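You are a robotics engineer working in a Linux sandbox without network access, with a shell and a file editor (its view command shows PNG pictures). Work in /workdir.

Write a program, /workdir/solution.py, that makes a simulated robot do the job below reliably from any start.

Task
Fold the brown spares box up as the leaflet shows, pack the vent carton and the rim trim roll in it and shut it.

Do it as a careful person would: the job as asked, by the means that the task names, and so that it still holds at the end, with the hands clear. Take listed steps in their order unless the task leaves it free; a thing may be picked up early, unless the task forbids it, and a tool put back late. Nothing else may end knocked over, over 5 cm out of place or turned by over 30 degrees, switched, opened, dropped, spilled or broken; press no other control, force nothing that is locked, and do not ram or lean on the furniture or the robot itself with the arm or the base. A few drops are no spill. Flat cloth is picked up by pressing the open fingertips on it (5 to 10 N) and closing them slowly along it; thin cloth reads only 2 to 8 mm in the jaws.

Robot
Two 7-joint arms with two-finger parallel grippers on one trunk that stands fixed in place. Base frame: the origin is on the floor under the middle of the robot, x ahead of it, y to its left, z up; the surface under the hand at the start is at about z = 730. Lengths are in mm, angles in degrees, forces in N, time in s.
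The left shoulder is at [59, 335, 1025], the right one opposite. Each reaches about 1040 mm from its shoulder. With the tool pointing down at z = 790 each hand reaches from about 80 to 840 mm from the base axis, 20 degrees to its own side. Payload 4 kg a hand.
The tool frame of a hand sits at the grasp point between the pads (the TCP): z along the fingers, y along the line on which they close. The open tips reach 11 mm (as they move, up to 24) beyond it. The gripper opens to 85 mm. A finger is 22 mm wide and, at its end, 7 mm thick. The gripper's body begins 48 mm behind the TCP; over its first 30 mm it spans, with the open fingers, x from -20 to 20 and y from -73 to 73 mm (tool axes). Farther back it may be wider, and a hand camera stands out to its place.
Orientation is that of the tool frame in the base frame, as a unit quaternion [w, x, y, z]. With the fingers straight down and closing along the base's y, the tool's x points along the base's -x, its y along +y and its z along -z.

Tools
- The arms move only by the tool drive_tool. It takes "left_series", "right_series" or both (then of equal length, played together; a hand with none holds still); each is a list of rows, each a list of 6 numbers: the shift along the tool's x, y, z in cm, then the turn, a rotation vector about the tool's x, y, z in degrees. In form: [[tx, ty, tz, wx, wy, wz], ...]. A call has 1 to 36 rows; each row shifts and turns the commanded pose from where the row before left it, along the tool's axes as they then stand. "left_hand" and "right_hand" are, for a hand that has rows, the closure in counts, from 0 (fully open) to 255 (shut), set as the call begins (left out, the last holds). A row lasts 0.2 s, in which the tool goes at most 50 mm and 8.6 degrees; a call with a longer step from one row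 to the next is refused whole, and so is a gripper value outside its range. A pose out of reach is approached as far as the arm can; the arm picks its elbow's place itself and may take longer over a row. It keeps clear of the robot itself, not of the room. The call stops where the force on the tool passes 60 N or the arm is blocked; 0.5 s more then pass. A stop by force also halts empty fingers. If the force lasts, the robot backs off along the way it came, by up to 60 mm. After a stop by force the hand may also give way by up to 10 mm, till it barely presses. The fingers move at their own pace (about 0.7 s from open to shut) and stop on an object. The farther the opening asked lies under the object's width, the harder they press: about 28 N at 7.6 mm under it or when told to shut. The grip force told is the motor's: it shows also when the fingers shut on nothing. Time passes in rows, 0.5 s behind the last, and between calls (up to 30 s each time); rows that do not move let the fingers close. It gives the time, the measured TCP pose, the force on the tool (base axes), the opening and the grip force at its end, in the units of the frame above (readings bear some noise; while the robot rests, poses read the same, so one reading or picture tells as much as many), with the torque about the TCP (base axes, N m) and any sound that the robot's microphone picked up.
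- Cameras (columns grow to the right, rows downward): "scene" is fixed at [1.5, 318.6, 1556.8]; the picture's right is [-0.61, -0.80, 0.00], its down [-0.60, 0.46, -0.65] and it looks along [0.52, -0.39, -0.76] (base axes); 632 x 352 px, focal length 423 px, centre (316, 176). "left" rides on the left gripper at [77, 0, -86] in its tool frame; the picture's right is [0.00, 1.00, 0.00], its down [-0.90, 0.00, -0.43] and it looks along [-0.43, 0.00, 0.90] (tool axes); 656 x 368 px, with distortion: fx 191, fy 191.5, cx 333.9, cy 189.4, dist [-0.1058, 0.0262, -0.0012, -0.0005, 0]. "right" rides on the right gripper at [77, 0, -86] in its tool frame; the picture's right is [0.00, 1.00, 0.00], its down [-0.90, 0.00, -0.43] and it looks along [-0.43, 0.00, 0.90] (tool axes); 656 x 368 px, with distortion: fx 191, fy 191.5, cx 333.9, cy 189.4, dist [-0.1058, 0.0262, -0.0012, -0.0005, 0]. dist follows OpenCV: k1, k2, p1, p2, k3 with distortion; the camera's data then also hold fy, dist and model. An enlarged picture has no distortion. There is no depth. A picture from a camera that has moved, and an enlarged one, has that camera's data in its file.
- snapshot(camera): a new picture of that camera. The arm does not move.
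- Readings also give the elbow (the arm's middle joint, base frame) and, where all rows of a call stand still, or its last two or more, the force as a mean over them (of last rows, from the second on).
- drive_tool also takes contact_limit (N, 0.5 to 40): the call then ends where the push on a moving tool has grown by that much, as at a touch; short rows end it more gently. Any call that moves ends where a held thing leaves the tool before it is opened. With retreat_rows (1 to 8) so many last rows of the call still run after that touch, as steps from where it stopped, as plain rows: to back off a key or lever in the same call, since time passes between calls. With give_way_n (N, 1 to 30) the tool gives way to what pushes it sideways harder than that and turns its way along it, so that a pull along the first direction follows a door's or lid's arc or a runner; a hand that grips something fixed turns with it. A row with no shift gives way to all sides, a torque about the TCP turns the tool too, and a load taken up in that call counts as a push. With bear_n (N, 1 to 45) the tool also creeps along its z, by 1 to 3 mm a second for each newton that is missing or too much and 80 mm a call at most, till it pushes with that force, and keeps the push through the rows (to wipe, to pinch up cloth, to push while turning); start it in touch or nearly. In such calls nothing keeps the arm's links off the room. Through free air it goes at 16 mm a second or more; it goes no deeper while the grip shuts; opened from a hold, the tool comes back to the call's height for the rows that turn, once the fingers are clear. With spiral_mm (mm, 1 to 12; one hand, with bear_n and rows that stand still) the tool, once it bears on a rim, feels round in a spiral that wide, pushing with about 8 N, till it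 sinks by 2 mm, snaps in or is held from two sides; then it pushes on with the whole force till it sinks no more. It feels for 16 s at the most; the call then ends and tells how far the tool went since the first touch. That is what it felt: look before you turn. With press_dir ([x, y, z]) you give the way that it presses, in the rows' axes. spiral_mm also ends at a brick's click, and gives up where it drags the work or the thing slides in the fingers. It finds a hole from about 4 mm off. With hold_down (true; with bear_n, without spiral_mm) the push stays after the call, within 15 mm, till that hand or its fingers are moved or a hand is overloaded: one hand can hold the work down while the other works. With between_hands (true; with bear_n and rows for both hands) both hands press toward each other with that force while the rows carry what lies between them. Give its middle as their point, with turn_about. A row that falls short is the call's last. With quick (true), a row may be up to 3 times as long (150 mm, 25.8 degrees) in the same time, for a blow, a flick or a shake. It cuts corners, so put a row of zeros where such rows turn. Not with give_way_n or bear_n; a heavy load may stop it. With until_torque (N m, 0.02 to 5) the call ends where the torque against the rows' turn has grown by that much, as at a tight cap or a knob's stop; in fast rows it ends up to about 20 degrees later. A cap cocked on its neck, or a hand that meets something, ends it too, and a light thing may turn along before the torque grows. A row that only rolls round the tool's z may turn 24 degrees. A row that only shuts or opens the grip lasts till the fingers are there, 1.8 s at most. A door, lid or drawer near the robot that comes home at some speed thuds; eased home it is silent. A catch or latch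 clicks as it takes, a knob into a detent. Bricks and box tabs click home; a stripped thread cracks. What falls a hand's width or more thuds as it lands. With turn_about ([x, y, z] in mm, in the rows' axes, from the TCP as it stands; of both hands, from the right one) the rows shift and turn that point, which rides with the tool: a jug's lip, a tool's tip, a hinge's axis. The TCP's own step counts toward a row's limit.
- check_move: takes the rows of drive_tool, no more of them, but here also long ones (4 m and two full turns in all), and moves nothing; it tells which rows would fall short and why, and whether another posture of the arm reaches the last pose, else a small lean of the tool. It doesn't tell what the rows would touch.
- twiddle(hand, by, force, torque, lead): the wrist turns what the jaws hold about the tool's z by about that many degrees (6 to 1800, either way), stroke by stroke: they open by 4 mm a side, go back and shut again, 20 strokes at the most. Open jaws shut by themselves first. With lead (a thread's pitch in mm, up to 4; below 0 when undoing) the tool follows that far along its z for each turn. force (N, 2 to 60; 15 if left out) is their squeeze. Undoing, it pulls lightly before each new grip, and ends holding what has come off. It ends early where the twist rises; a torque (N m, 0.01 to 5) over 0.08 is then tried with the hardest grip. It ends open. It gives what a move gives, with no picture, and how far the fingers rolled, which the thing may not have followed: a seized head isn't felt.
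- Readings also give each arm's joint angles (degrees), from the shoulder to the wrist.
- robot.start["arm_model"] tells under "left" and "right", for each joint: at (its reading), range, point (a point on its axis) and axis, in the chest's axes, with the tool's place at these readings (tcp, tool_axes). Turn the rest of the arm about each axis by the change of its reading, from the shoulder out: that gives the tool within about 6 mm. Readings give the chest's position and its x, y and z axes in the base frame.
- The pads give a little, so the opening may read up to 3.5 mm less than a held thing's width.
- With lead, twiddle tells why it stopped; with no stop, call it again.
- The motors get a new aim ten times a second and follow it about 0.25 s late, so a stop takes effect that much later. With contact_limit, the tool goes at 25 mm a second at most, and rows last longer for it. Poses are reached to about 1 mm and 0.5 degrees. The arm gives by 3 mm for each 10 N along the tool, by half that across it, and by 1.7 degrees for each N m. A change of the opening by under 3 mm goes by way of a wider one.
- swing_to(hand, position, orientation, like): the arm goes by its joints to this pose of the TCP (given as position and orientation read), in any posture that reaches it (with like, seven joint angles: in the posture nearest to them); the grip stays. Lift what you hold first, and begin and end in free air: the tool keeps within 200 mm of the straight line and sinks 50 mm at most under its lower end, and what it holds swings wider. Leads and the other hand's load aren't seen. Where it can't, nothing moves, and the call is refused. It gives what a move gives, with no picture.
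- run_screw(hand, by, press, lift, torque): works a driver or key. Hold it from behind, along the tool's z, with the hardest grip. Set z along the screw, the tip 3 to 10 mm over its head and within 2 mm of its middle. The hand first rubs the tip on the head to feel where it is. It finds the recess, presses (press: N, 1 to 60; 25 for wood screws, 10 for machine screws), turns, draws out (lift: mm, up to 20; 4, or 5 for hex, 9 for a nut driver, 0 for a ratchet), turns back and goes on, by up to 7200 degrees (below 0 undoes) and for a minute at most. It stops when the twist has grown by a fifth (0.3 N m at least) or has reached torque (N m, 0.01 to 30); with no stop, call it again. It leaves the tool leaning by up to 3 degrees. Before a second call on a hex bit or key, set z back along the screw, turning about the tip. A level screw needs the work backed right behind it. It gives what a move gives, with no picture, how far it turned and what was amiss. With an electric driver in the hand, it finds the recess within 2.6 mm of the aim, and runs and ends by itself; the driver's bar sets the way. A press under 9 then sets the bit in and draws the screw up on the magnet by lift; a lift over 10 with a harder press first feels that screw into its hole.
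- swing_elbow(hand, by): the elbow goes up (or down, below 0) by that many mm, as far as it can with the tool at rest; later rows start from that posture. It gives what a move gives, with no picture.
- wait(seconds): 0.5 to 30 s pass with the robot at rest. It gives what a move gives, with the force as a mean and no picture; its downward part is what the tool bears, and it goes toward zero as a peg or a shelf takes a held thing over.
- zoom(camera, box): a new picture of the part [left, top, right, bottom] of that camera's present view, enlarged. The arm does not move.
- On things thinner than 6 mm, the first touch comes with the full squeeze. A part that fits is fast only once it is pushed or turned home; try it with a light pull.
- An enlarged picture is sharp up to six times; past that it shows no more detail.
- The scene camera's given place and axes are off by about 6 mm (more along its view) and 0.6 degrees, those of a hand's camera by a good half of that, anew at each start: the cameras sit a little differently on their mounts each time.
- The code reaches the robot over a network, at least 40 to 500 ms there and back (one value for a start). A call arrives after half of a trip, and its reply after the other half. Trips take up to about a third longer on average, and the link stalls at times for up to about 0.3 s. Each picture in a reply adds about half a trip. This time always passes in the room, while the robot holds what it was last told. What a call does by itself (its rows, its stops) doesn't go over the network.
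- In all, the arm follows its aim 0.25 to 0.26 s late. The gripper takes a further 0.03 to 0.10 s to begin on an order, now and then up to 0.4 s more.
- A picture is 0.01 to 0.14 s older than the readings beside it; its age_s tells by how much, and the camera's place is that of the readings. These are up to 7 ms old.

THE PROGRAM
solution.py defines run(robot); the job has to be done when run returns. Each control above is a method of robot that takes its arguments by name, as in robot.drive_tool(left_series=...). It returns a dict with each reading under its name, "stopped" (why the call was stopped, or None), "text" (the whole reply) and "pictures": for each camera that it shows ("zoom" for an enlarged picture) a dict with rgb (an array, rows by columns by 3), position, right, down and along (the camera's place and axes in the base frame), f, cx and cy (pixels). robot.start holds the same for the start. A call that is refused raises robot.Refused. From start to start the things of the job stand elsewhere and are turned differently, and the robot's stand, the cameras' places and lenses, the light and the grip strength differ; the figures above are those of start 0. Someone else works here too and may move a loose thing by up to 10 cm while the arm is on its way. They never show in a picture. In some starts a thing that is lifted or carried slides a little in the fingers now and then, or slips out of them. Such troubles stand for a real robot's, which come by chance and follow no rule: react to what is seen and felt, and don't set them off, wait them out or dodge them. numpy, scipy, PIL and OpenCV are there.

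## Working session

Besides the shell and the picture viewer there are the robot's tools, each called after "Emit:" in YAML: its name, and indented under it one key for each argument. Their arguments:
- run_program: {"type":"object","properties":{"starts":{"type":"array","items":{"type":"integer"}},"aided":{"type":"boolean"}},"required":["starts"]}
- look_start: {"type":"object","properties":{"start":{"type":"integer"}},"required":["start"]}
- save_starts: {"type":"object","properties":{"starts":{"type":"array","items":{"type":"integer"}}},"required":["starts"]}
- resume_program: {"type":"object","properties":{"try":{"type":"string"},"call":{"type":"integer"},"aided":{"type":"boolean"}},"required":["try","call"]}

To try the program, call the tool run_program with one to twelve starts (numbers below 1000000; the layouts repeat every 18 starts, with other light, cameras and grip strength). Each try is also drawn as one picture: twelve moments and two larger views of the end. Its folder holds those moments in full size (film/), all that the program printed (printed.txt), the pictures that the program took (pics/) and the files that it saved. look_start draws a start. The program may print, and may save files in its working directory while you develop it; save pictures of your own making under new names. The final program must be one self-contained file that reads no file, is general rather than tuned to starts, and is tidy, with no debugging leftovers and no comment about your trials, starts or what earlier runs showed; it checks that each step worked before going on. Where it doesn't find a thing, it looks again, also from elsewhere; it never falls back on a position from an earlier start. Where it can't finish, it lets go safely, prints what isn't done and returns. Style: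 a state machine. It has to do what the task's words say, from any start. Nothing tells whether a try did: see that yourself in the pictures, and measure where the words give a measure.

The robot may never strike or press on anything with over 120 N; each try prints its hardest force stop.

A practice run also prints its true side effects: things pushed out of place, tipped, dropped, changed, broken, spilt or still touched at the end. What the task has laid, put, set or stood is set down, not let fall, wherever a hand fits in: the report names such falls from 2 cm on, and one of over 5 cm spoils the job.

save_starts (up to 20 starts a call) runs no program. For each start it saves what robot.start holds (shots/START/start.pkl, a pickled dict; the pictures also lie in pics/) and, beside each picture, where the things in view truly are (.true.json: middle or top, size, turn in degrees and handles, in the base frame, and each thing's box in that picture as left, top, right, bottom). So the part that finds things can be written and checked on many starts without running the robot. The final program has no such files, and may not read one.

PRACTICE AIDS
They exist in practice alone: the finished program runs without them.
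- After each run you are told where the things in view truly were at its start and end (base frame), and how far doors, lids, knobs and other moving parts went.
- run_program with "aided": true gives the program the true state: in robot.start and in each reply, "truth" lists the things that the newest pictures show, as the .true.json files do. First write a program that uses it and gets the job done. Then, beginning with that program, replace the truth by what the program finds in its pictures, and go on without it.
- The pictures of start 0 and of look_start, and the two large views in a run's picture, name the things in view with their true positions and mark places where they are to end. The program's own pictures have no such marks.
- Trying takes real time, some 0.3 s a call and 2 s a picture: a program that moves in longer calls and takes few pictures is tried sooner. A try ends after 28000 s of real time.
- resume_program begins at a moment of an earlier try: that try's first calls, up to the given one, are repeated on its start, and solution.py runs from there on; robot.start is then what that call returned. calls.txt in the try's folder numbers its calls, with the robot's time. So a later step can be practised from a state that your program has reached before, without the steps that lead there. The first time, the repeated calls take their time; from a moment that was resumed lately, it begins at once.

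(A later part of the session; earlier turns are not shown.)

Emit:
run_program:
  starts: [41,53,39,38,26,27,31,32]
  aided: true

```text
start 41: the program ran to its end; ended at 345 s after 211 calls; force stops 0; side effects: none; picture: runs/053_start41/film.png
truly, at the start (base frame, mm): brown spares box middle [422.0, -215.0, 731.0], turned -165.0 degrees; vent carton middle [407.0, 72.0, 744.0], turned 81.0 degrees; brown spares box inside top [422.0, -217.0, 733.0], turned -165.0 degrees; rim trim roll middle [270.0, 51.0, 740.0], turned 158.0 degrees; brown spares box lid middle [472.0, -412.0, 731.0], turned to 0.0 degrees (shut 90.0, open 0.0); brown spares box left front ear middle [510.0, -82.0, 731.0], turned to -0.0 degrees (shut 90.0, open 0.0); spares box leaflet middle [687.0, -128.0, 863.0], turned -83.0 degrees; brown spares box back wall middle [448.0, -316.0, 731.0], turned to -0.0 degrees (shut 90.0, open 0.0); brown spares box left lid wing middle [579.0, -387.0, 731.0], turned to 0.0 degrees (shut 90.0, open 0.0); brown spares box lid flap middle [496.0, -503.0, 731.0], turned to 0.0 degrees (shut 90.0, open 0.0); brown spares box left back ear middle [563.0, -286.0, 731.0], turned to 0.0 degrees (shut 90.0, open 0.0); brown spares box right lid wing middle [367.0, -442.0, 731.0], turned to 0.0 degrees (shut 90.0, open 0.0); brown spares box inner wall middle [383.0, -64.0, 731.0], turned to 0.0 degrees (shut 90.0, open 0.0); brown spares box wall top middle [389.0, -89.0, 731.0], turned to -0.0 degrees (shut 90.0, open 0.0); brown spares box right back ear middle [332.0, -345.0, 731.0], turned to 0.0 degrees (shut 90.0, open 0.0); brown spares box front wall middle [395.0, -114.0, 731.0], turned to -0.0 degrees (shut 90.0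, open 0.0)
truly, at the end (base frame, mm): brown spares box middle [422.0, -215.0, 731.0], turned -166.0 degrees; vent carton middle [603.0, 158.0, 744.0], turned -1.0 degrees; brown spares box inside top [422.0, -217.0, 733.0], turned -166.0 degrees; rim trim roll middle [272.0, 115.0, 740.0], turned 164.0 degrees; brown spares box lid flap middle [496.0, -503.0, 731.0], turned to 0.0 degrees (shut 90.0, open 0.0); brown spares box right lid wing middle [368.0, -442.0, 732.0], turned to 0.0 degrees (shut 90.0, open 0.0); brown spares box lid middle [473.0, -412.0, 732.0], turned to -0.0 degrees (shut 90.0, open 0.0); brown spares box inner wall middle [383.0, -64.0, 732.0], turned to -0.0 degrees (shut 90.0, open 0.0); brown spares box wall top middle [389.0, -89.0, 732.0], turned to -0.0 degrees (shut 90.0, open 0.0); brown spares box right back ear middle [333.0, -345.0, 732.0], turned to 0.0 degrees (shut 90.0, open 0.0); brown spares box back wall middle [448.0, -316.0, 732.0], turned to 0.0 degrees (shut 90.0, open 0.0); brown spares box left lid wing middle [579.0, -387.0, 732.0], turned to 0.0 degrees (shut 90.0, open 0.0); brown spares box right front ear middle [280.0, -141.0, 732.0], turned to -0.0 degrees (shut 90.0, open 0.0); brown spares box front wall middle [396.0, -114.0, 732.0], turned to 0.0 degrees (shut 90.0, open 0.0); brown spares box left back ear middle [563.0, -286.0, 732.0], turned to 0.0 degrees (shut 90.0, open 0.0); brown spares box left front ear middle [510.0, -82.0, 732.0], turned to -0.0 degrees (shut 90.0, open 0.0)
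truly, parts that move: brown spares box lid turns from 90 (shut) to 0 (open) degrees: 0 at the start, 0 to 0 on the way, -0 at the end; brown spares box left front ear turns from 90 (shut) to 0 (open) degrees: -0 at the start, -0 to -0 on the way, -0 at the end; brown spares box back wall turns from 90 (shut) to 0 (open) degrees: -0 at the start, -0 to -0 on the way, 0 at the end; brown spares box left lid wing turns from 90 (shut) to 0 (open) degrees: 0 at the start, 0 to 0 on the way, 0 at the end; brown spares box lid flap turns from 90 (shut) to 0 (open) degrees: 0 at the start, 0 to 0 on the way, 0 at the end; brown spares box left back ear turns from 90 (shut) to 0 (open) degrees: 0 at the start, 0 to 0 on the way, 0 at the end; brown spares box right lid wing turns from 90 (shut) to 0 (open) degrees: 0 at the start, 0 to 0 on the way, 0 at the end; brown spares box inner wall turns from 90 (shut) to 0 (open) degrees: 0 at the start, 0 to 0 on the way, -0 at the end
fold the far side: the things are not where the work needs them
arrange: the rim trim roll met something on its way down
fold the far side: the things are not where the work needs them
arrange: the rim trim roll met something on its way down
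fold the far side: the things are not where the work needs them
arrange: the rim trim roll met something on its way down
fold the far side: the things are not where the work needs them
arrange: the rim trim roll met something on its way down
fold the far side: the things are not where the work needs them
arrange: the rim trim roll met something on its way down
Not done: fold the far side, fold the near side, fold the back ears, fold the front ears, roll the front wall, fold the far wing, fold the near wing, fold the flap, raise the back wall, pack the vent carton, pack the rim trim roll, shut the lid

start 53: the program ran to its end; ended at 282 s after 205 calls; force stops 0; side effects: none; picture: runs/053_start53/film.png
truly, at the start (base frame, mm): brown spares box middle [553.0, -139.0, 731.0], turned -32.0 degrees; vent carton middle [411.0, 188.0, 744.0], turned 5.0 degrees; brown spares box inside top [554.0, -138.0, 733.0], turned -32.0 degrees; rim trim roll middle [419.0, 35.0, 740.0], turned -87.0 degrees; brown spares box left lid wing middle [568.0, 93.0, 731.0], turned to 0.0 degrees (shut 90.0, open 0.0); brown spares box right front ear middle [599.0, -293.0, 731.0], turned to -0.0 degrees (shut 90.0, open 0.0); brown spares box left back ear middle [506.0, 11.0, 731.0], turned to 0.0 degrees (shut 90.0, open 0.0); brown spares box inner wall middle [472.0, -272.0, 731.0], turned to 0.0 degrees (shut 90.0, open 0.0); brown spares box wall top middle [485.0, -250.0, 731.0], turned to -0.0 degrees (shut 90.0, open 0.0); brown spares box front wall middle [499.0, -228.0, 731.0], turned to -0.0 degrees (shut 90.0, open 0.0); brown spares box lid flap middle [709.0, 114.0, 731.0], turned to 0.0 degrees (shut 90.0, open 0.0); brown spares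 box lid middle [660.0, 34.0, 731.0], turned to 0.0 degrees (shut 90.0, open 0.0); brown spares box right side middle [655.0, -202.0, 731.0], turned to 0.0 degrees (shut 90.0, open 0.0); brown spares box back wall middle [608.0, -51.0, 731.0], turned to -0.0 degrees (shut 90.0, open 0.0); brown spares box left side middle [452.0, -77.0, 731.0], turned to 0.0 degrees (shut 90.0, open 0.0); brown spares box left front ear middle [396.0, -168.0, 731.0], turned to -0.0 degrees (shut 90.0, open 0.0)
truly, at the end (base frame, mm): brown spares box middle [554.0, -139.0, 731.0], turned -32.0 degrees; vent carton middle [762.0, 189.0, 744.0], turned 0.0 degrees; brown spares box inside top [555.0, -138.0, 733.0], turned -32.0 degrees; rim trim roll middle [412.0, 48.0, 740.0], turned -78.0 degrees; brown spares box left back ear middle [507.0, 11.0, 732.0], turned to 0.0 degrees (shut 90.0, open 0.0); brown spares box left side middle [452.0, -77.0, 732.0], turned to 0.0 degrees (shut 90.0, open 0.0); brown spares box left lid wing middle [569.0, 94.0, 732.0], turned to 0.0 degrees (shut 90.0, open 0.0); brown spares box left front ear middle [396.0, -168.0, 732.0], turned to -0.0 degrees (shut 90.0, open 0.0); brown spares box right front ear middle [599.0, -293.0, 732.0], turned to -0.0 degrees (shut 90.0, open 0.0); brown spares box back wall middle [608.0, -50.0, 732.0], turned to 0.0 degrees (shut 90.0, open 0.0); brown spares box inner wall middle [472.0, -272.0, 732.0], turned to -0.0 degrees (shut 90.0, open 0.0); brown spares box wall top middle [486.0, -250.0, 732.0], turned to -0.0 degrees (shut 90.0, open 0.0); brown spares box lid middle [660.0, 34.0, 732.0], turned to -0.0 degrees (shut 90.0, open 0.0); brown spares box front wall middle [499.0, -228.0, 732.0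], turned to 0.0 degrees (shut 90.0, open 0.0); brown spares box right side middle [655.0, -202.0, 732.0], turned to 0.0 degrees (shut 90.0, open 0.0); brown spares box lid flap middle [710.0, 114.0, 731.0], turned to 0.0 degrees (shut 90.0, open 0.0)
truly, parts that move: brown spares box left lid wing turns from 90 (shut) to 0 (open) degrees: 0 at the start, 0 to 0 on the way, 0 at the end; brown spares box right front ear turns from 90 (shut) to 0 (open) degrees: -0 at the start, -0 to -0 on the way, -0 at the end; brown spares box left back ear turns from 90 (shut) to 0 (open) degrees: 0 at the start, 0 to 0 on the way, 0 at the end; brown spares box inner wall turns from 90 (shut) to 0 (open) degrees: 0 at the start, 0 to 0 on the way, -0 at the end; brown spares box wall top turns from 90 (shut) to 0 (open) degrees: -0 at the start, -0 to -0 on the way, -0 at the end; brown spares box front wall turns from 90 (shut) to 0 (open) degrees: -0 at the start, -0 to -0 on the way, 0 at the end; brown spares box lid flap turns from 90 (shut) to 0 (open) degrees: 0 at the start, 0 to 0 on the way, 0 at the end; brown spares box lid turns from 90 (shut) to 0 (open) degrees: 0 at the start, 0 to 0 on the way, -0 at the end
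fold the far side: the things are not where the work needs them
arrange: the rim trim roll met something on its way down
fold the far side: the things are not where the work needs them
arrange: the rim trim roll met something on its way down
fold the far side: the things are not where the work needs them
arrange: the rim trim roll met something on its way down
fold the far side: the things are not where the work needs them
arrange: the rim trim roll met something on its way down
fold the far side: the things are not where the work needs them
arrange: the rim trim roll met something on its way down
Not done: fold the far side, fold the near side, fold the back ears, fold the front ears, roll the front wall, fold the far wing, fold the near wing, fold the flap, raise the back wall, pack the vent carton, pack the rim trim roll, shut the lid

start 39: the program ran to its end; ended at 746 s after 387 calls; force stops 0; side effects: none; picture: runs/053_start39/film.png
truly, at the start (base frame, mm): brown spares box middle [407.0, -40.0, 731.0], turned 164.0 degrees; vent carton middle [268.0, 222.0, 744.0], turned -85.0 degrees; brown spares box inside top [406.0, -41.0, 733.0], turned 164.0 degrees; rim trim roll middle [452.0, 286.0, 740.0], turned -134.0 degrees; brown spares box inner wall middle [450.0, 110.0, 731.0], turned to 0.0 degrees (shut 90.0, open 0.0); brown spares box back wall middle [378.0, -140.0, 731.0], turned to -0.0 degrees (shut 90.0, open 0.0); brown spares box left back ear middle [492.0, -172.0, 731.0], turned to 0.0 degrees (shut 90.0, open 0.0); brown spares box left side middle [521.0, -73.0, 731.0], turned to 0.0 degrees (shut 90.0, open 0.0); brown spares box wall top middle [443.0, 86.0, 731.0], turned to -0.0 degrees (shut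 90.0, open 0.0); spares box leaflet middle [709.0, -102.0, 863.0], turned -99.0 degrees; brown spares box left front ear middle [551.0, 30.0, 731.0], turned to -0.0 degrees (shut 90.0, open 0.0); brown spares box lid middle [351.0, -235.0, 731.0], turned to 0.0 degrees (shut 90.0, open 0.0); brown spares box left lid wing middle [455.0, -268.0, 731.0], turned to 0.0 degrees (shut 90.0, open 0.0); brown spares box front wall middle [436.0, 61.0, 731.0], turned to -0.0 degrees (shut 90.0, open 0.0); brown spares box right back ear middle [264.0, -106.0, 731.0], turned to 0.0 degrees (shut 90.0, open 0.0); brown spares box right side middle [292.0, -7.0, 731.0], turned to 0.0 degrees (shut 90.0, open 0.0)
truly, at the end (base frame, mm): brown spares box inside top [389.0, 81.0, 733.0], turned -179.0 degrees; brown spares box wall top middle [387.0, 161.0, 776.0], turned to 93.4 degrees (shut 90.0, open 0.0); brown spares box front wall middle [387.0, 165.0, 754.0], turned to 89.4 degrees (shut 90.0, open 0.0); brown spares box lid flap middle [387.0, 153.0, 755.0], turned to 85.7 degrees (shut 90.0, open 0.0); brown spares box inner wall middle [387.0, 157.0, 754.0], turned to 85.7 degrees (shut 90.0, open 0.0); brown spares box back wall middle [391.0, 0.0, 754.0], turned to 87.3 degrees (shut 90.0, open 0.0); brown spares box lid middle [389.0, 76.0, 775.0], turned to 93.9 degrees (shut 90.0, open 0.0); brown spares box left side middle [486.0, 85.0, 754.0], turned to 89.6 degrees (shut 90.0, open 0.0); brown spares box right lid wing middle [299.0, 76.0, 758.0], turned to 97.5 degrees (shut 90.0, open 0.0); brown spares box right side middle [292.0, 80.0, 754.0], turned to 89.6 degrees (shut 90.0, open 0.0); spares box leaflet middle [709.0, -102.0, 863.0], turned -99.0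 degrees
truly, parts that move: brown spares box inner wall turns from 90 (shut) to 0 (open) degrees: 0 at the start, 0 to 109.8 on the way, 85.7 at the end; brown spares box back wall turns from 90 (shut) to 0 (open) degrees: -0 at the start, -2.2 to 90.6 on the way, 87.3 at the end; brown spares box left back ear turns from 90 (shut) to 0 (open) degrees: 0 at the start, -27.9 to 165.9 on the way, 89.4 at the end; brown spares box left side turns from 90 (shut) to 0 (open) degrees: 0 at the start, 0 to 146.6 on the way, 89.6 at the end; brown spares box wall top turns from 90 (shut) to 0 (open) degrees: -0 at the start, -0 to 97.5 on the way, 93.4 at the end; brown spares box left front ear turns from 90 (shut) to 0 (open) degrees: -0 at the start, -27.9 to 166 on the way, 89.6 at the end; brown spares box lid turns from 90 (shut) to 0 (open) degrees: 0 at the start, -1.2 to 93.9 on the way, 93.9 at the end; brown spares box left lid wing turns from 90 (shut) to 0 (open) degrees: 0 at the start, 0 to 171.2 on the way, 96.7 at the end
fold the far side: the things are not where the work needs them
The box is packed and shut.

start 38: the program ran to its end; ended at 793 s after 368 calls; force stops 0; side effects: none; picture: runs/053_start38/film.png
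truly, at the start (base frame, mm): brown spares box middle [332.0, -251.0, 731.0], turned -172.0 degrees; vent carton middle [423.0, 69.0, 744.0], turned -100.0 degrees; brown spares box inside top [333.0, -252.0, 733.0], turned -172.0 degrees; rim trim roll middle [508.0, -40.0, 740.0], turned 122.0 degrees; brown spares box inner wall middle [310.0, -97.0, 731.0], turned to 0.0 degrees (shut 90.0, open 0.0); brown spares box left lid wing middle [470.0, -439.0, 731.0], turned to 0.0 degrees (shut 90.0, open 0.0); brown spares box wall top middle [314.0, -122.0, 731.0], turned to -0.0 degrees (shut 90.0, open 0.0); brown spares box left front ear middle [435.0, -128.0, 731.0], turned to -0.0 degrees (shut 90.0, open 0.0); brown spares box lid flap middle [375.0, -546.0, 731.0], turned to 0.0 degrees (shut 90.0, open 0.0); brown spares box front wall middle [317.0, -148.0, 731.0], turned to -0.0 degrees (shut 90.0, open 0.0); brown spares box lid middle [361.0, -452.0, 731.0], turned to 0.0 degrees (shut 90.0, open 0.0); brown spares box left back ear middle [465.0, -336.0, 731.0], turned to 0.0 degrees (shut 90.0, open 0.0); brown spares box right front ear middle [199.0, -162.0, 731.0], turned to -0.0 degrees (shut 90.0, open 0.0); brown spares box left side middle [450.0, -234.0, 731.0], turned to 0.0 degrees (shut 90.0, open 0.0); brown spares box back wall middle [347.0, -354.0, 731.0], turned to -0.0 degrees (shut 90.0, open 0.0); brown spares box right lid wing middle [254.0, -471.0, 731.0], turned to 0.0 degrees (shut 90.0, open 0.0)
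truly, at the end (base frame, mm): brown spares box inside top [440.0, -187.0, 733.0], turned -178.0 degrees; brown spares box wall top middle [438.0, -107.0, 776.0], turned to 94.3 degrees (shut 90.0, open 0.0); brown spares box front wall middle [437.0, -104.0, 754.0], turned to 89.4 degrees (shut 90.0, open 0.0); brown spares box lid flap middle [438.0, -115.0, 755.0], turned to 85.8 degrees (shut 90.0, open 0.0); brown spares box inner wall middle [438.0, -111.0, 754.0], turned to 84.8 degrees (shut 90.0, open 0.0); brown spares box lid middle [440.0, -193.0, 775.0], turned to 93.8 degrees (shut 90.0, open 0.0); brown spares box back wall middle [443.0, -268.0, 754.0], turned to 87.3 degrees (shut 90.0, open 0.0); brown spares box left side middle [537.0, -182.0, 754.0], turned to 89.7 degrees (shut 90.0, open 0.0); brown spares box right lid wing middle [351.0, -193.0, 758.0], turned to 97.9 degrees (shut 90.0, open 0.0); brown spares box right side middle [344.0, -189.0, 754.0], turned to 89.8 degrees (shut 90.0, open 0.0); spares box leaflet middle [730.0, -229.0, 863.0], turned -92.0 degrees
truly, parts that move: brown spares box inner wall turns from 90 (shut) to 0 (open) degrees: 0 at the start, 0 to 108.8 on the way, 84.8 at the end; brown spares box left lid wing turns from 90 (shut) to 0 (open) degrees: 0 at the start, 0 to 172 on the way, 97.8 at the end; brown spares box wall top turns from 90 (shut) to 0 (open) degrees: -0 at the start, -0 to 98.3 on the way, 94.3 at the end; brown spares box left front ear turns from 90 (shut) to 0 (open) degrees: -0 at the start, -26.9 to 165.1 on the way, 89.6 at the end; brown spares box lid flap turns from 90 (shut) to 0 (open) degrees: 0 at the start, 0 to 109.9 on the way, 85.8 at the end; brown spares box front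 wall turns from 90 (shut) to 0 (open) degrees: -0 at the start, -0.1 to 91.2 on the way, 89.4 at the end; brown spares box lid turns from 90 (shut) to 0 (open) degrees: 0 at the start, -0.3 to 93.8 on the way, 93.8 at the end; brown spares box left back ear turns from 90 (shut) to 0 (open) degrees: 0 at the start, -26.8 to 168.1 on the way, 89.4 at the end
fold the far side: the things are not where the work needs them
The box is packed and shut.

start 26: the program ran to its end; ended at 501 s after 310 calls; force stops 0; side effects: none; picture: runs/053_start26/film.png
truly, at the start (base frame, mm): brown spares box middle [406.0, -138.0, 731.0], turned -164.0 degrees; vent carton middle [295.0, 118.0, 744.0], turned -123.0 degrees; brown spares box inside top [406.0, -140.0, 733.0], turned -164.0 degrees; rim trim roll middle [556.0, 107.0, 740.0], turned 48.0 degrees; brown spares box left front ear middle [490.0, -3.0, 731.0], turned to -0.0 degrees (shut 90.0, open 0.0); spares box leaflet middle [720.0, -200.0, 863.0], turned -87.0 degrees; brown spares box left back ear middle [549.0, -205.0, 731.0], turned to 0.0 degrees (shut 90.0, open 0.0); brown spares box inner wall middle [362.0, 11.0, 731.0], turned to 0.0 degrees (shut 90.0, open 0.0); brown spares box left side middle [520.0, -105.0, 731.0], turned to 0.0 degrees (shut 90.0, open 0.0); brown spares box back wall middle [435.0, -239.0, 731.0], turned to -0.0 degrees (shut 90.0, open 0.0); brown spares box wall top middle [369.0, -13.0, 731.0], turned to -0.0 degrees (shut 90.0, open 0.0); brown spares box front wall middle [376.0, -38.0, 731.0], turned to -0.0 degrees (shut 90.0, open 0.0); brown spares box left lid wing middle [568.0, -306.0, 731.0], turned to 0.0 degrees (shut 90.0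, open 0.0); brown spares box lid middle [462.0, -334.0, 731.0], turned to 0.0 degrees (shut 90.0, open 0.0); brown spares box right back ear middle [320.0, -271.0, 731.0], turned to 0.0 degrees (shut 90.0, open 0.0); brown spares box right side middle [291.0, -172.0, 731.0], turned to 0.0 degrees (shut 90.0, open 0.0)
truly, at the end (base frame, mm): brown spares box middle [435.0, -205.0, 731.0], turned 170.0 degrees; vent carton middle [299.0, 110.0, 744.0], turned -180.0 degrees; brown spares box inside top [435.0, -207.0, 733.0], turned 170.0 degrees; rim trim roll middle [556.0, 107.0, 740.0], turned 48.0 degrees; brown spares box lid flap middle [382.0, -498.0, 732.0], turned to 0.2 degrees (shut 90.0, open 0.0); brown spares box lid middle [399.0, -405.0, 732.0], turned to -0.2 degrees (shut 90.0, open 0.0); brown spares box left lid wing middle [506.0, -428.0, 732.0], turned to 0.2 degrees (shut 90.0, open 0.0); brown spares box right front ear middle [380.0, -114.0, 757.0], turned to 86.2 degrees (shut 90.0, open 0.0); brown spares box left back ear middle [495.0, -298.0, 757.0], turned to 85.8 degrees (shut 90.0, open 0.0); brown spares box inner wall middle [463.0, -52.0, 732.0], turned to 0.0 degrees (shut 90.0, open 0.0); brown spares box right lid wing middle [291.0, -389.0, 732.0], turned to 0.4 degrees (shut 90.0, open 0.0); brown spares box back wall middle [417.0, -308.0, 732.0], turned to 0.2 degrees (shut 90.0, open 0.0); brown spares box wall top middle [459.0, -77.0, 732.0], turned to 0.0 degrees (shut 90.0, open 0.0); brown spares box right back ear middle [348.0, -271.0, 757.0], turned to 85.2 degrees (shut 90.0, open 0.0); brown spares box front wall middle [454.0, -103.0, 732.0], turned to 0.0 degrees (shut 90.0, open 0.0); brown spares box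 right side middle [338.0, -188.0, 754.0], turned to 83.4 degrees (shut 90.0, open 0.0)
truly, parts that move: brown spares box left front ear turns from 90 (shut) to 0 (open) degrees: -0 at the start, -27.9 to 167.9 on the way, 86.6 at the end; brown spares box left back ear turns from 90 (shut) to 0 (open) degrees: 0 at the start, -27.9 to 166.9 on the way, 85.8 at the end; brown spares box inner wall turns from 90 (shut) to 0 (open) degrees: 0 at the start, 0 to 0 on the way, 0 at the end; brown spares box left side turns from 90 (shut) to 0 (open) degrees: 0 at the start, 0 to 146.5 on the way, 81.4 at the end; brown spares box back wall turns from 90 (shut) to 0 (open) degrees: -0 at the start, -0 to 0.3 on the way, 0.2 at the end; brown spares box wall top turns from 90 (shut) to 0 (open) degrees: -0 at the start, -0 to -0 on the way, 0 at the end; brown spares box front wall turns from 90 (shut) to 0 (open) degrees: -0 at the start, -0 to 0.2 on the way, 0 at the end; brown spares box left lid wing turns from 90 (shut) to 0 (open) degrees: 0 at the start, 0 to 0.2 on the way, 0.2 at the end
fold the far side: the things are not where the work needs them
roll the front wall: the things are not where the work needs them
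arrange: the vent carton met something on its way down
roll the front wall: the things are not where the work needs them
arrange: the vent carton met something on its way down
roll the front wall: the things are not where the work needs them
arrange: the vent carton met something on its way down
roll the front wall: the things are not where the work needs them
arrange: the vent carton met something on its way down
roll the front wall: the things are not where the work needs them
arrange: the vent carton met something on its way down
Not done: roll the front wall, fold the far wing, fold the near wing, fold the flap, raise the back wall, pack the vent carton, pack the rim trim roll, shut the lid

start 27: the program ran to its end; ended at 688 s after 394 calls; force stops 0; side effects: none; picture: runs/053_start27/film.png
truly, at the start (base frame, mm): brown spares box middle [417.0, -218.0, 731.0], turned 0.0 degrees; vent carton middle [295.0, 208.0, 744.0], turned -58.0 degrees; brown spares box inside top [417.0, -216.0, 733.0], turned 0.0 degrees; rim trim roll middle [468.0, 262.0, 740.0], turned 7.0 degrees; brown spares box right side middle [536.0, -217.0, 731.0], turned to 0.0 degrees (shut 90.0, open 0.0); brown spares box lid flap middle [415.0, 80.0, 731.0], turned to 0.0 degrees (shut 90.0, open 0.0); brown spares box right back ear middle [535.0, -114.0, 731.0], turned to 0.0 degrees (shut 90.0, open 0.0); brown spares box right front ear middle [536.0, -324.0, 731.0], turned to -0.0 degrees (shut 90.0, open 0.0); brown spares box back wall middle [416.0, -114.0, 731.0], turned to -0.0 degrees (shut 90.0, open 0.0); brown spares box front wall middle [417.0, -322.0, 731.0], turned to -0.0 degrees (shut 90.0, open 0.0); brown spares box right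 lid wing middle [525.0, -11.0, 731.0], turned to 0.0 degrees (shut 90.0, open 0.0); brown spares box wall top middle [418.0, -348.0, 731.0], turned to -0.0 degrees (shut 90.0, open 0.0); brown spares box lid middle [416.0, -15.0, 731.0], turned to 0.0 degrees (shut 90.0, open 0.0); brown spares box inner wall middle [418.0, -374.0, 731.0], turned to 0.0 degrees (shut 90.0, open 0.0); brown spares box left side middle [298.0, -219.0, 731.0], turned to 0.0 degrees (shut 90.0, open 0.0); spares box leaflet middle [750.0, -55.0, 863.0], turned -96.0 degrees
truly, at the end (base frame, mm): brown spares box inside top [429.0, -108.0, 733.0], turned 0.0 degrees; brown spares box wall top middle [429.0, -188.0, 776.0], turned to 92.9 degrees (shut 90.0, open 0.0); brown spares box front wall middle [429.0, -191.0, 754.0], turned to 89.4 degrees (shut 90.0, open 0.0); brown spares box inner wall middle [429.0, -184.0, 754.0], turned to 86.2 degrees (shut 90.0, open 0.0); brown spares box lid flap middle [429.0, -180.0, 754.0], turned to 85.3 degrees (shut 90.0, open 0.0); brown spares box back wall middle [430.0, -27.0, 754.0], turned to 87.3 degrees (shut 90.0, open 0.0); brown spares box lid middle [429.0, -103.0, 774.0], turned to 94.3 degrees (shut 90.0, open 0.0); brown spares box right side middle [526.0, -110.0, 754.0], turned to 89.7 degrees (shut 90.0, open 0.0); brown spares box left lid wing middle [339.0, -104.0, 757.0], turned to 95.7 degrees (shut 90.0, open 0.0); brown spares box left side middle [333.0, -109.0, 754.0], turned to 89.7 degrees (shut 90.0, open 0.0); spares box leaflet middle [750.0, -55.0, 863.0], turned -96.0 degrees
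truly, parts that move: brown spares box right side turns from 90 (shut) to 0 (open) degrees: 0 at the start, 0 to 146.4 on the way, 89.7 at the end; brown spares box lid flap turns from 90 (shut) to 0 (open) degrees: 0 at the start, 0 to 104.5 on the way, 85.3 at the end; brown spares box right back ear turns from 90 (shut) to 0 (open) degrees: 0 at the start, -27.9 to 166.8 on the way, 89.4 at the end; brown spares box right front ear turns from 90 (shut) to 0 (open) degrees: -0 at the start, -27.9 to 166.5 on the way, 89.6 at the end; brown spares box back wall turns from 90 (shut) to 0 (open) degrees: -0 at the start, -1.7 to 90.6 on the way, 87.3 at the end; brown spares box front wall turns from 90 (shut) to 0 (open) degrees: -0 at the start, -0.1 to 91.3 on the way, 89.4 at the end; brown spares box right lid wing turns from 90 (shut) to 0 (open) degrees: 0 at the start, 0 to 171.8 on the way, 96.3 at the end; brown spares box wall top turns from 90 (shut) to 0 (open) degrees: -0 at the start, -0 to 97.7 on the way, 92.9 at the end
fold the far side: the things are not where the work needs them
shut the lid: the box is hard to reach
shut the lid: stopped in row 21 (right hand): the arm was blocked (upper arm on something outside); the commanded pose is now the measured one
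shut the lid: stopped in row 21 (right hand): the arm was blocked (upper arm on something outside); the commanded pose is now the measured one
The box is packed and shut.

start 31: the program ran to its end; ended at 639 s after 348 calls; force stops 0; side effects: none; picture: runs/053_start31/film.png
truly, at the start (base frame, mm): brown spares box middle [420.0, -3.0, 731.0], turned -150.0 degrees; vent carton middle [373.0, 298.0, 744.0], turned -118.0 degrees; brown spares box inside top [421.0, -4.0, 733.0], turned -150.0 degrees; rim trim roll middle [576.0, 188.0, 740.0], turned -156.0 degrees; brown spares box left front ear middle [471.0, 149.0, 731.0], turned to -0.0 degrees (shut 90.0, open 0.0); brown spares box right side middle [317.0, -62.0, 731.0], turned to 0.0 degrees (shut 90.0, open 0.0); brown spares box front wall middle [369.0, 88.0, 731.0], turned to -0.0 degrees (shut 90.0, open 0.0); brown spares box back wall middle [472.0, -93.0, 731.0], turned to -0.0 degrees (shut 90.0, open 0.0); brown spares box right front ear middle [264.0, 31.0, 731.0], turned to -0.0 degrees (shut 90.0, open 0.0); brown spares box wall top middle [356.0, 110.0, 731.0], turned to -0.0 degrees (shut 90.0, open 0.0); brown spares box right back ear middle [368.0, -152.0, 731.0], turned to 0.0 degrees (shut 90.0, open 0.0); brown spares box inner wall middle [343.0, 132.0, 731.0], turned to 0.0 degrees (shut 90.0, open 0.0); brown spares box left side middle [524.0, 56.0, 731.0], turned to 0.0 degrees (shut 90.0, open 0.0); brown spares box left back ear middle [575.0, -34.0, 731.0], turned to 0.0 degrees (shut 90.0, open 0.0); brown spares box lid middle [521.0, -179.0, 731.0], turned to 0.0 degrees (shut 90.0, open 0.0); brown spares box right lid wing middle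 [427.0, -236.0, 731.0], turned to 0.0 degrees (shut 90.0, open 0.0)
truly, at the end (base frame, mm): brown spares box inside top [453.0, -192.0, 733.0], turned -178.0 degrees; brown spares box wall top middle [450.0, -112.0, 776.0], turned to 93.6 degrees (shut 90.0, open 0.0); brown spares box front wall middle [450.0, -109.0, 754.0], turned to 89.4 degrees (shut 90.0, open 0.0); brown spares box lid flap middle [451.0, -121.0, 755.0], turned to 85.7 degrees (shut 90.0, open 0.0); brown spares box inner wall middle [451.0, -116.0, 754.0], turned to 85.5 degrees (shut 90.0, open 0.0); brown spares box back wall middle [455.0, -273.0, 754.0], turned to 87.3 degrees (shut 90.0, open 0.0); brown spares box lid middle [453.0, -198.0, 775.0], turned to 93.9 degrees (shut 90.0, open 0.0); brown spares box left side middle [549.0, -188.0, 754.0], turned to 89.7 degrees (shut 90.0, open 0.0); brown spares box right lid wing middle [362.0, -198.0, 758.0], turned to 95.1 degrees (shut 90.0, open 0.0); brown spares box right side middle [356.0, -193.0, 754.0], turned to 89.7 degrees (shut 90.0, open 0.0); spares box leaflet middle [750.0, -84.0, 863.0], turned -85.0 degrees
truly, parts that move: brown spares box left front ear turns from 90 (shut) to 0 (open) degrees: -0 at the start, -27.9 to 169.5 on the way, 89.6 at the end; brown spares box right side turns from 90 (shut) to 0 (open) degrees: 0 at the start, 0 to 146.2 on the way, 89.7 at the end; brown spares box front wall turns from 90 (shut) to 0 (open) degrees: -0 at the start, -0.1 to 91.3 on the way, 89.4 at the end; brown spares box back wall turns from 90 (shut) to 0 (open) degrees: -0 at the start, -2.4 to 90.6 on the way, 87.3 at the end; brown spares box right front ear turns from 90 (shut) to 0 (open) degrees: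 -0 at the start, -27.9 to 168 on the way, 89.6 at the end; brown spares box wall top turns from 90 (shut) to 0 (open) degrees: -0 at the start, -0 to 97.8 on the way, 93.6 at the end; brown spares box right back ear turns from 90 (shut) to 0 (open) degrees: 0 at the start, -27.9 to 167 on the way, 89.4 at the end; brown spares box inner wall turns from 90 (shut) to 0 (open) degrees: 0 at the start, 0 to 109.3 on the way, 85.5 at the end
fold the far side: the things are not where the work needs them
The box is packed and shut.

start 32: the program ran to its end; ended at 634 s after 354 calls; force stops 0; side effects: none; picture: runs/053_start32/film.png
truly, at the start (base frame, mm): brown spares box middle [420.0, -48.0, 731.0], turned -153.0 degrees; vent carton middle [434.0, 329.0, 744.0], turned 114.0 degrees; brown spares box inside top [421.0, -49.0, 733.0], turned -153.0 degrees; rim trim roll middle [395.0, 219.0, 740.0], turned -126.0 degrees; brown spares box right side middle [313.0, -101.0, 731.0], turned to 0.0 degrees (shut 90.0, open 0.0); brown spares box front wall middle [373.0, 45.0, 731.0], turned to -0.0 degrees (shut 90.0, open 0.0); brown spares box right front ear middle [266.0, -6.0, 731.0], turned to -0.0 degrees (shut 90.0, open 0.0); brown spares box wall top middle [361.0, 68.0, 731.0], turned to -0.0 degrees (shut 90.0, open 0.0); brown spares box back wall middle [467.0, -141.0, 731.0], turned to -0.0 degrees (shut 90.0, open 0.0); brown spares box inner wall middle [350.0, 91.0, 731.0], turned to 0.0 degrees (shut 90.0, open 0.0); brown spares box right back ear middle [360.0, -194.0, 731.0], turned to 0.0 degrees (shut 90.0, open 0.0); brown spares box left front ear middle [478.0, 101.0, 731.0], turned to -0.0 degrees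 (shut 90.0, open 0.0); brown spares box left side middle [526.0, 6.0, 731.0], turned to 0.0 degrees (shut 90.0, open 0.0); brown spares box left back ear middle [573.0, -87.0, 731.0], turned to 0.0 degrees (shut 90.0, open 0.0); brown spares box lid middle [511.0, -230.0, 731.0], turned to 0.0 degrees (shut 90.0, open 0.0); brown spares box right lid wing middle [415.0, -281.0, 731.0], turned to 0.0 degrees (shut 90.0, open 0.0)
truly, at the end (base frame, mm): brown spares box middle [451.0, -191.0, 731.0], turned -180.0 degrees; brown spares box inside top [451.0, -193.0, 733.0], turned -180.0 degrees; brown spares box wall top middle [451.0, -112.0, 776.0], turned to 94.4 degrees (shut 90.0, open 0.0); brown spares box front wall middle [451.0, -109.0, 754.0], turned to 89.4 degrees (shut 90.0, open 0.0); brown spares box lid flap middle [451.0, -121.0, 755.0], turned to 85.7 degrees (shut 90.0, open 0.0); brown spares box inner wall middle [451.0, -116.0, 754.0], turned to 84.7 degrees (shut 90.0, open 0.0); brown spares box back wall middle [451.0, -274.0, 754.0], turned to 87.3 degrees (shut 90.0, open 0.0); brown spares box lid middle [451.0, -198.0, 775.0], turned to 93.9 degrees (shut 90.0, open 0.0); brown spares box left side middle [548.0, -191.0, 754.0], turned to 89.8 degrees (shut 90.0, open 0.0); brown spares box right lid wing middle [361.0, -195.0, 758.0], turned to 96.2 degrees (shut 90.0, open 0.0); brown spares box right side middle [355.0, -191.0, 754.0], turned to 89.8 degrees (shut 90.0, open 0.0); spares box leaflet middle [757.0, -122.0, 863.0], turned -84.0 degrees
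truly, parts that move: brown spares box right side turns from 90 (shut) to 0 (open) degrees: 0 at the start, 0 to 145.5 on the way, 89.8 at the end; brown spares box front wall turns from 90 (shut) to 0 (open) degrees: -0 at the start, -0.1 to 91.4 on the way, 89.4 at the end; brown spares box right front ear turns from 90 (shut) to 0 (open) degrees: -0 at the start, -26.6 to 165.9 on the way, 89.6 at the end; brown spares box wall top turns from 90 (shut) to 0 (open) degrees: -0 at the start, -0 to 97.7 on the way, 94.4 at the end; brown spares box back wall turns from 90 (shut) to 0 (open) degrees: -0 at the start, -2.2 to 90.6 on the way, 87.3 at the end; brown spares box inner wall turns from 90 (shut) to 0 (open) degrees: 0 at the start, 0 to 108.9 on the way, 84.7 at the end; brown spares box right back ear turns from 90 (shut) to 0 (open) degrees: 0 at the start, -26.6 to 165.6 on the way, 89.4 at the end; brown spares box left front ear turns from 90 (shut) to 0 (open) degrees: -0 at the start, -27.9 to 165.6 on the way, 89.6 at the end
fold the far side: the things are not where the work needs them
The box is packed and shut.
```

```bash
cd /workdir; wc -l dev/src/*.py; cat dev/lg.sh; cat dev/sm.sh; dev/sm.sh 053
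```

```text
   72 dev/src/a_head.py
  135 dev/src/b_shapes.py
  265 dev/src/c_vision.py
  233 dev/src/d_motion.py
  419 dev/src/e_bench.py
  483 dev/src/f_job.py
 1607 total
#!/bin/bash
# lg.sh RUN [from-pattern] [lines]
d=$(ls -d /workdir/runs/$1* | tail -1)
awk -v p="${2:-.}" '$0~p{f=1} f' $d/log.txt | grep -v -e ITEM -e go_home -e 'let_go' | sed -E 's/ +/ /g; s/\[ /[/g; s/ \]/]/g; s/ t=([0-9]+)\/[0-9]+/ t\1/; s/ w0\.[0-9]//g' | sed -E "${STRIP:-s/ (NS|FS|NFE|FFE|NBE|FBE|fs|ns|ffe|fbe|nfe|nbe)=-?[0-9]+\??//g}" | cut -c1-${W:-190} | head -${3:-80}
#!/bin/bash
# sm.sh RUN : one-screen summary of each try of a run
for d in /workdir/runs/$1*; do echo "--- $(basename $d): $(tail -1 $d/printed.txt | cut -c1-150)"
grep -e '!!' -e Traceback -e Error -e '== END' $d/log.txt | sed -E 's/\| est.*//; s/ +/ /g' | cut -c1-230 | head -${N:-12}
grep TEXT $d/log.txt | grep -v -e 'as much as was asked' -e 'heard: click' | cut -c9-130 | sort | uniq -c | sort -rn | head -${M:-4}
done
--- 053_start26: Not done: roll the front wall, fold the far wing, fold the near wing, fold the flap, raise the back wall, pack the vent carton, pack the rim trim roll
!! SETBACK [31] t=44/75 Misplaced the things are not where the work needs them
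!! SETBACK [155] t=283/474 Misplaced the things are not where the work needs them
!! SETBACK [175] t=307/504 Setback the vent carton met something on its way down
!! SETBACK [187] t=325/534 Misplaced the things are not where the work needs them
!! SETBACK [207] t=351/568 Setback the vent carton met something on its way down
!! SETBACK [219] t=370/599 Misplaced the things are not where the work needs them
!! SETBACK [239] t=394/631 Setback the vent carton met something on its way down
!! SETBACK [251] t=414/660 Misplaced the things are not where the work needs them
!! SETBACK [271] t=440/698 Setback the vent carton met something on its way down
!! SETBACK [283] t=460/732 Misplaced the things are not where the work needs them
!! SETBACK [303] t=486/768 Setback the vent carton met something on its way down
== END [310] t=501/791 ['roll the front wall', 'fold the far wing', 'fold the near wing', 'fold the flap', 'raise the back wall', 'pack the vent carton', 'pack the rim trim roll', 'shut the lid'] NS=83 FS=81? NFE=86 FFE=87? NBE=85
--- 053_start27: The box is packed and shut.
!! SETBACK [31] t=40/74 Misplaced the things are not where the work needs them
!! SETBACK [317] t=554/977 Misplaced the box is hard to reach
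!! SETBACK [345] t=585/1022 Setback stopped in row 21 (right hand): the arm was blocked (upper arm on something outside); the commanded pose is now the measured one
!! SETBACK [355] t=602/1041 Setback stopped in row 21 (right hand): the arm was blocked (upper arm on something outside); the commanded pose is now the measured one
== END [394] t=688/1213 [] NS=90 FS=90? NFE=90 FFE=90 NBE=89 FBE=89 FW=89 WT=93 IW=86 BW=87 LID=94 NW=96 FWg=96 FL=85 box [429.0, -110.0, 731.0] 0.0 0 
     41 hardest press of base, trunk or arm so far: 59 N
      5 the right upper arm leant on something, up to 33 N
      3 the right upper arm leant on something, up to 36 N
      2 stopped in row 21 (right hand): the arm was blocked (upper arm on something outside); the commanded pose is now the measur
--- 053_start31: The box is packed and shut.
!! SETBACK [31] t=60/97 Misplaced the things are not where the work needs them
== END [348] t=639/1104 [] NS=90? FS=90 NFE=90 FFE=90 NBE=89 FBE=89 FW=89 WT=94 IW=86 BW=87 LID=94 NW=95? FWg=96 FL=86 box [453.0, -191.0, 731.0] -178.0 0 
--- 053_start32: The box is packed and shut.
!! SETBACK [31] t=44/70 Misplaced the things are not where the work needs them
== END [354] t=634/1032 [] NS=90? FS=90 NFE=90 FFE=90 NBE=89 FBE=89 FW=89 WT=94 IW=85 BW=87 LID=94 NW=96? FWg=96 FL=86 box [451.0, -191.0, 731.0] -180.0 0 
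      1 stopped in row 3 (left hand): the held thing left the tool; the commanded pose is now the measured one
--- 053_start38: The box is packed and shut.
!! SETBACK [31] t=70/96 Misplaced the things are not where the work needs them
== END [368] t=793/1212 [] NS=90? FS=90 NFE=90 FFE=90 NBE=89 FBE=89 FW=89 WT=94 IW=85 BW=87 LID=94 NW=98? FWg=98 FL=86 box [440.0, -186.0, 731.0] -178.0 0 
--- 053_start39: The box is packed and shut.
!! SETBACK [31] t=45/71 Misplaced the things are not where the work needs them
== END [387] t=746/1148 [] NS=90 FS=90 NFE=90? FFE=90 NBE=89 FBE=89 FW=89 WT=93 IW=86 BW=87 LID=94 NW=98 FWg=97 FL=86 box [389.0, 83.0, 731.0] -179.0 0 
      1 stopped in row 1 (left hand): the held thing left the tool; the commanded pose is now the measured one
--- 053_start41: Not done: fold the far side, fold the near side, fold the back ears, fold the front ears, roll the front wall, fold the far wing, fold the near wing, 
!! SETBACK [31] t=60/85 Misplaced the things are not where the work needs them
!! SETBACK [70] t=122/161 Setback the rim trim roll met something on its way down
!! SETBACK [82] t=143/187 Misplaced the things are not where the work needs them
!! SETBACK [108] t=178/237 Setback the rim trim roll met something on its way down
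!! SETBACK [120] t=199/269 Misplaced the things are not where the work needs them
!! SETBACK [140] t=228/307 Setback the rim trim roll met something on its way down
!! SETBACK [152] t=249/337 Misplaced the things are not where the work needs them
!! SETBACK [172] t=278/372 Setback the rim trim roll met something on its way down
!! SETBACK [184] t=299/398 Misplaced the things are not where the work needs them
!! SETBACK [204] t=328/433 Setback the rim trim roll met something on its way down
== END [211] t=344/453 ['fold the far side', 'fold the near side', 'fold the back ears', 'fold the front ears', 'roll the front wall', 'fold the far wing', 'fold the near wing', 'fold the flap', 'raise the back wall', 'pack the ve
--- 053_start53: Not done: fold the far side, fold the near side, fold the back ears, fold the front ears, roll the front wall, fold the far wing, fold the near wing, 
!! SETBACK [31] t=54/91 Misplaced the things are not where the work needs them
!! SETBACK [70] t=103/162 Setback the rim trim roll met something on its way down
!! SETBACK [82] t=122/188 Misplaced the things are not where the work needs them
!! SETBACK [102] t=145/221 Setback the rim trim roll met something on its way down
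!! SETBACK [114] t=165/253 Misplaced the things are not where the work needs them
!! SETBACK [134] t=187/288 Setback the rim trim roll met something on its way down
!! SETBACK [146] t=206/319 Misplaced the things are not where the work needs them
!! SETBACK [166] t=228/354 Setback the rim trim roll met something on its way down
!! SETBACK [178] t=246/383 Misplaced the things are not where the work needs them
!! SETBACK [198] t=268/416 Setback the rim trim roll met something on its way down
== END [205] t=282/437 ['fold the far side', 'fold the near side', 'fold the back ears', 'fold the front ears', 'roll the front wall', 'fold the far wing', 'fold the near wing', 'fold the flap', 'raise the back wall', 'pack the ve
```

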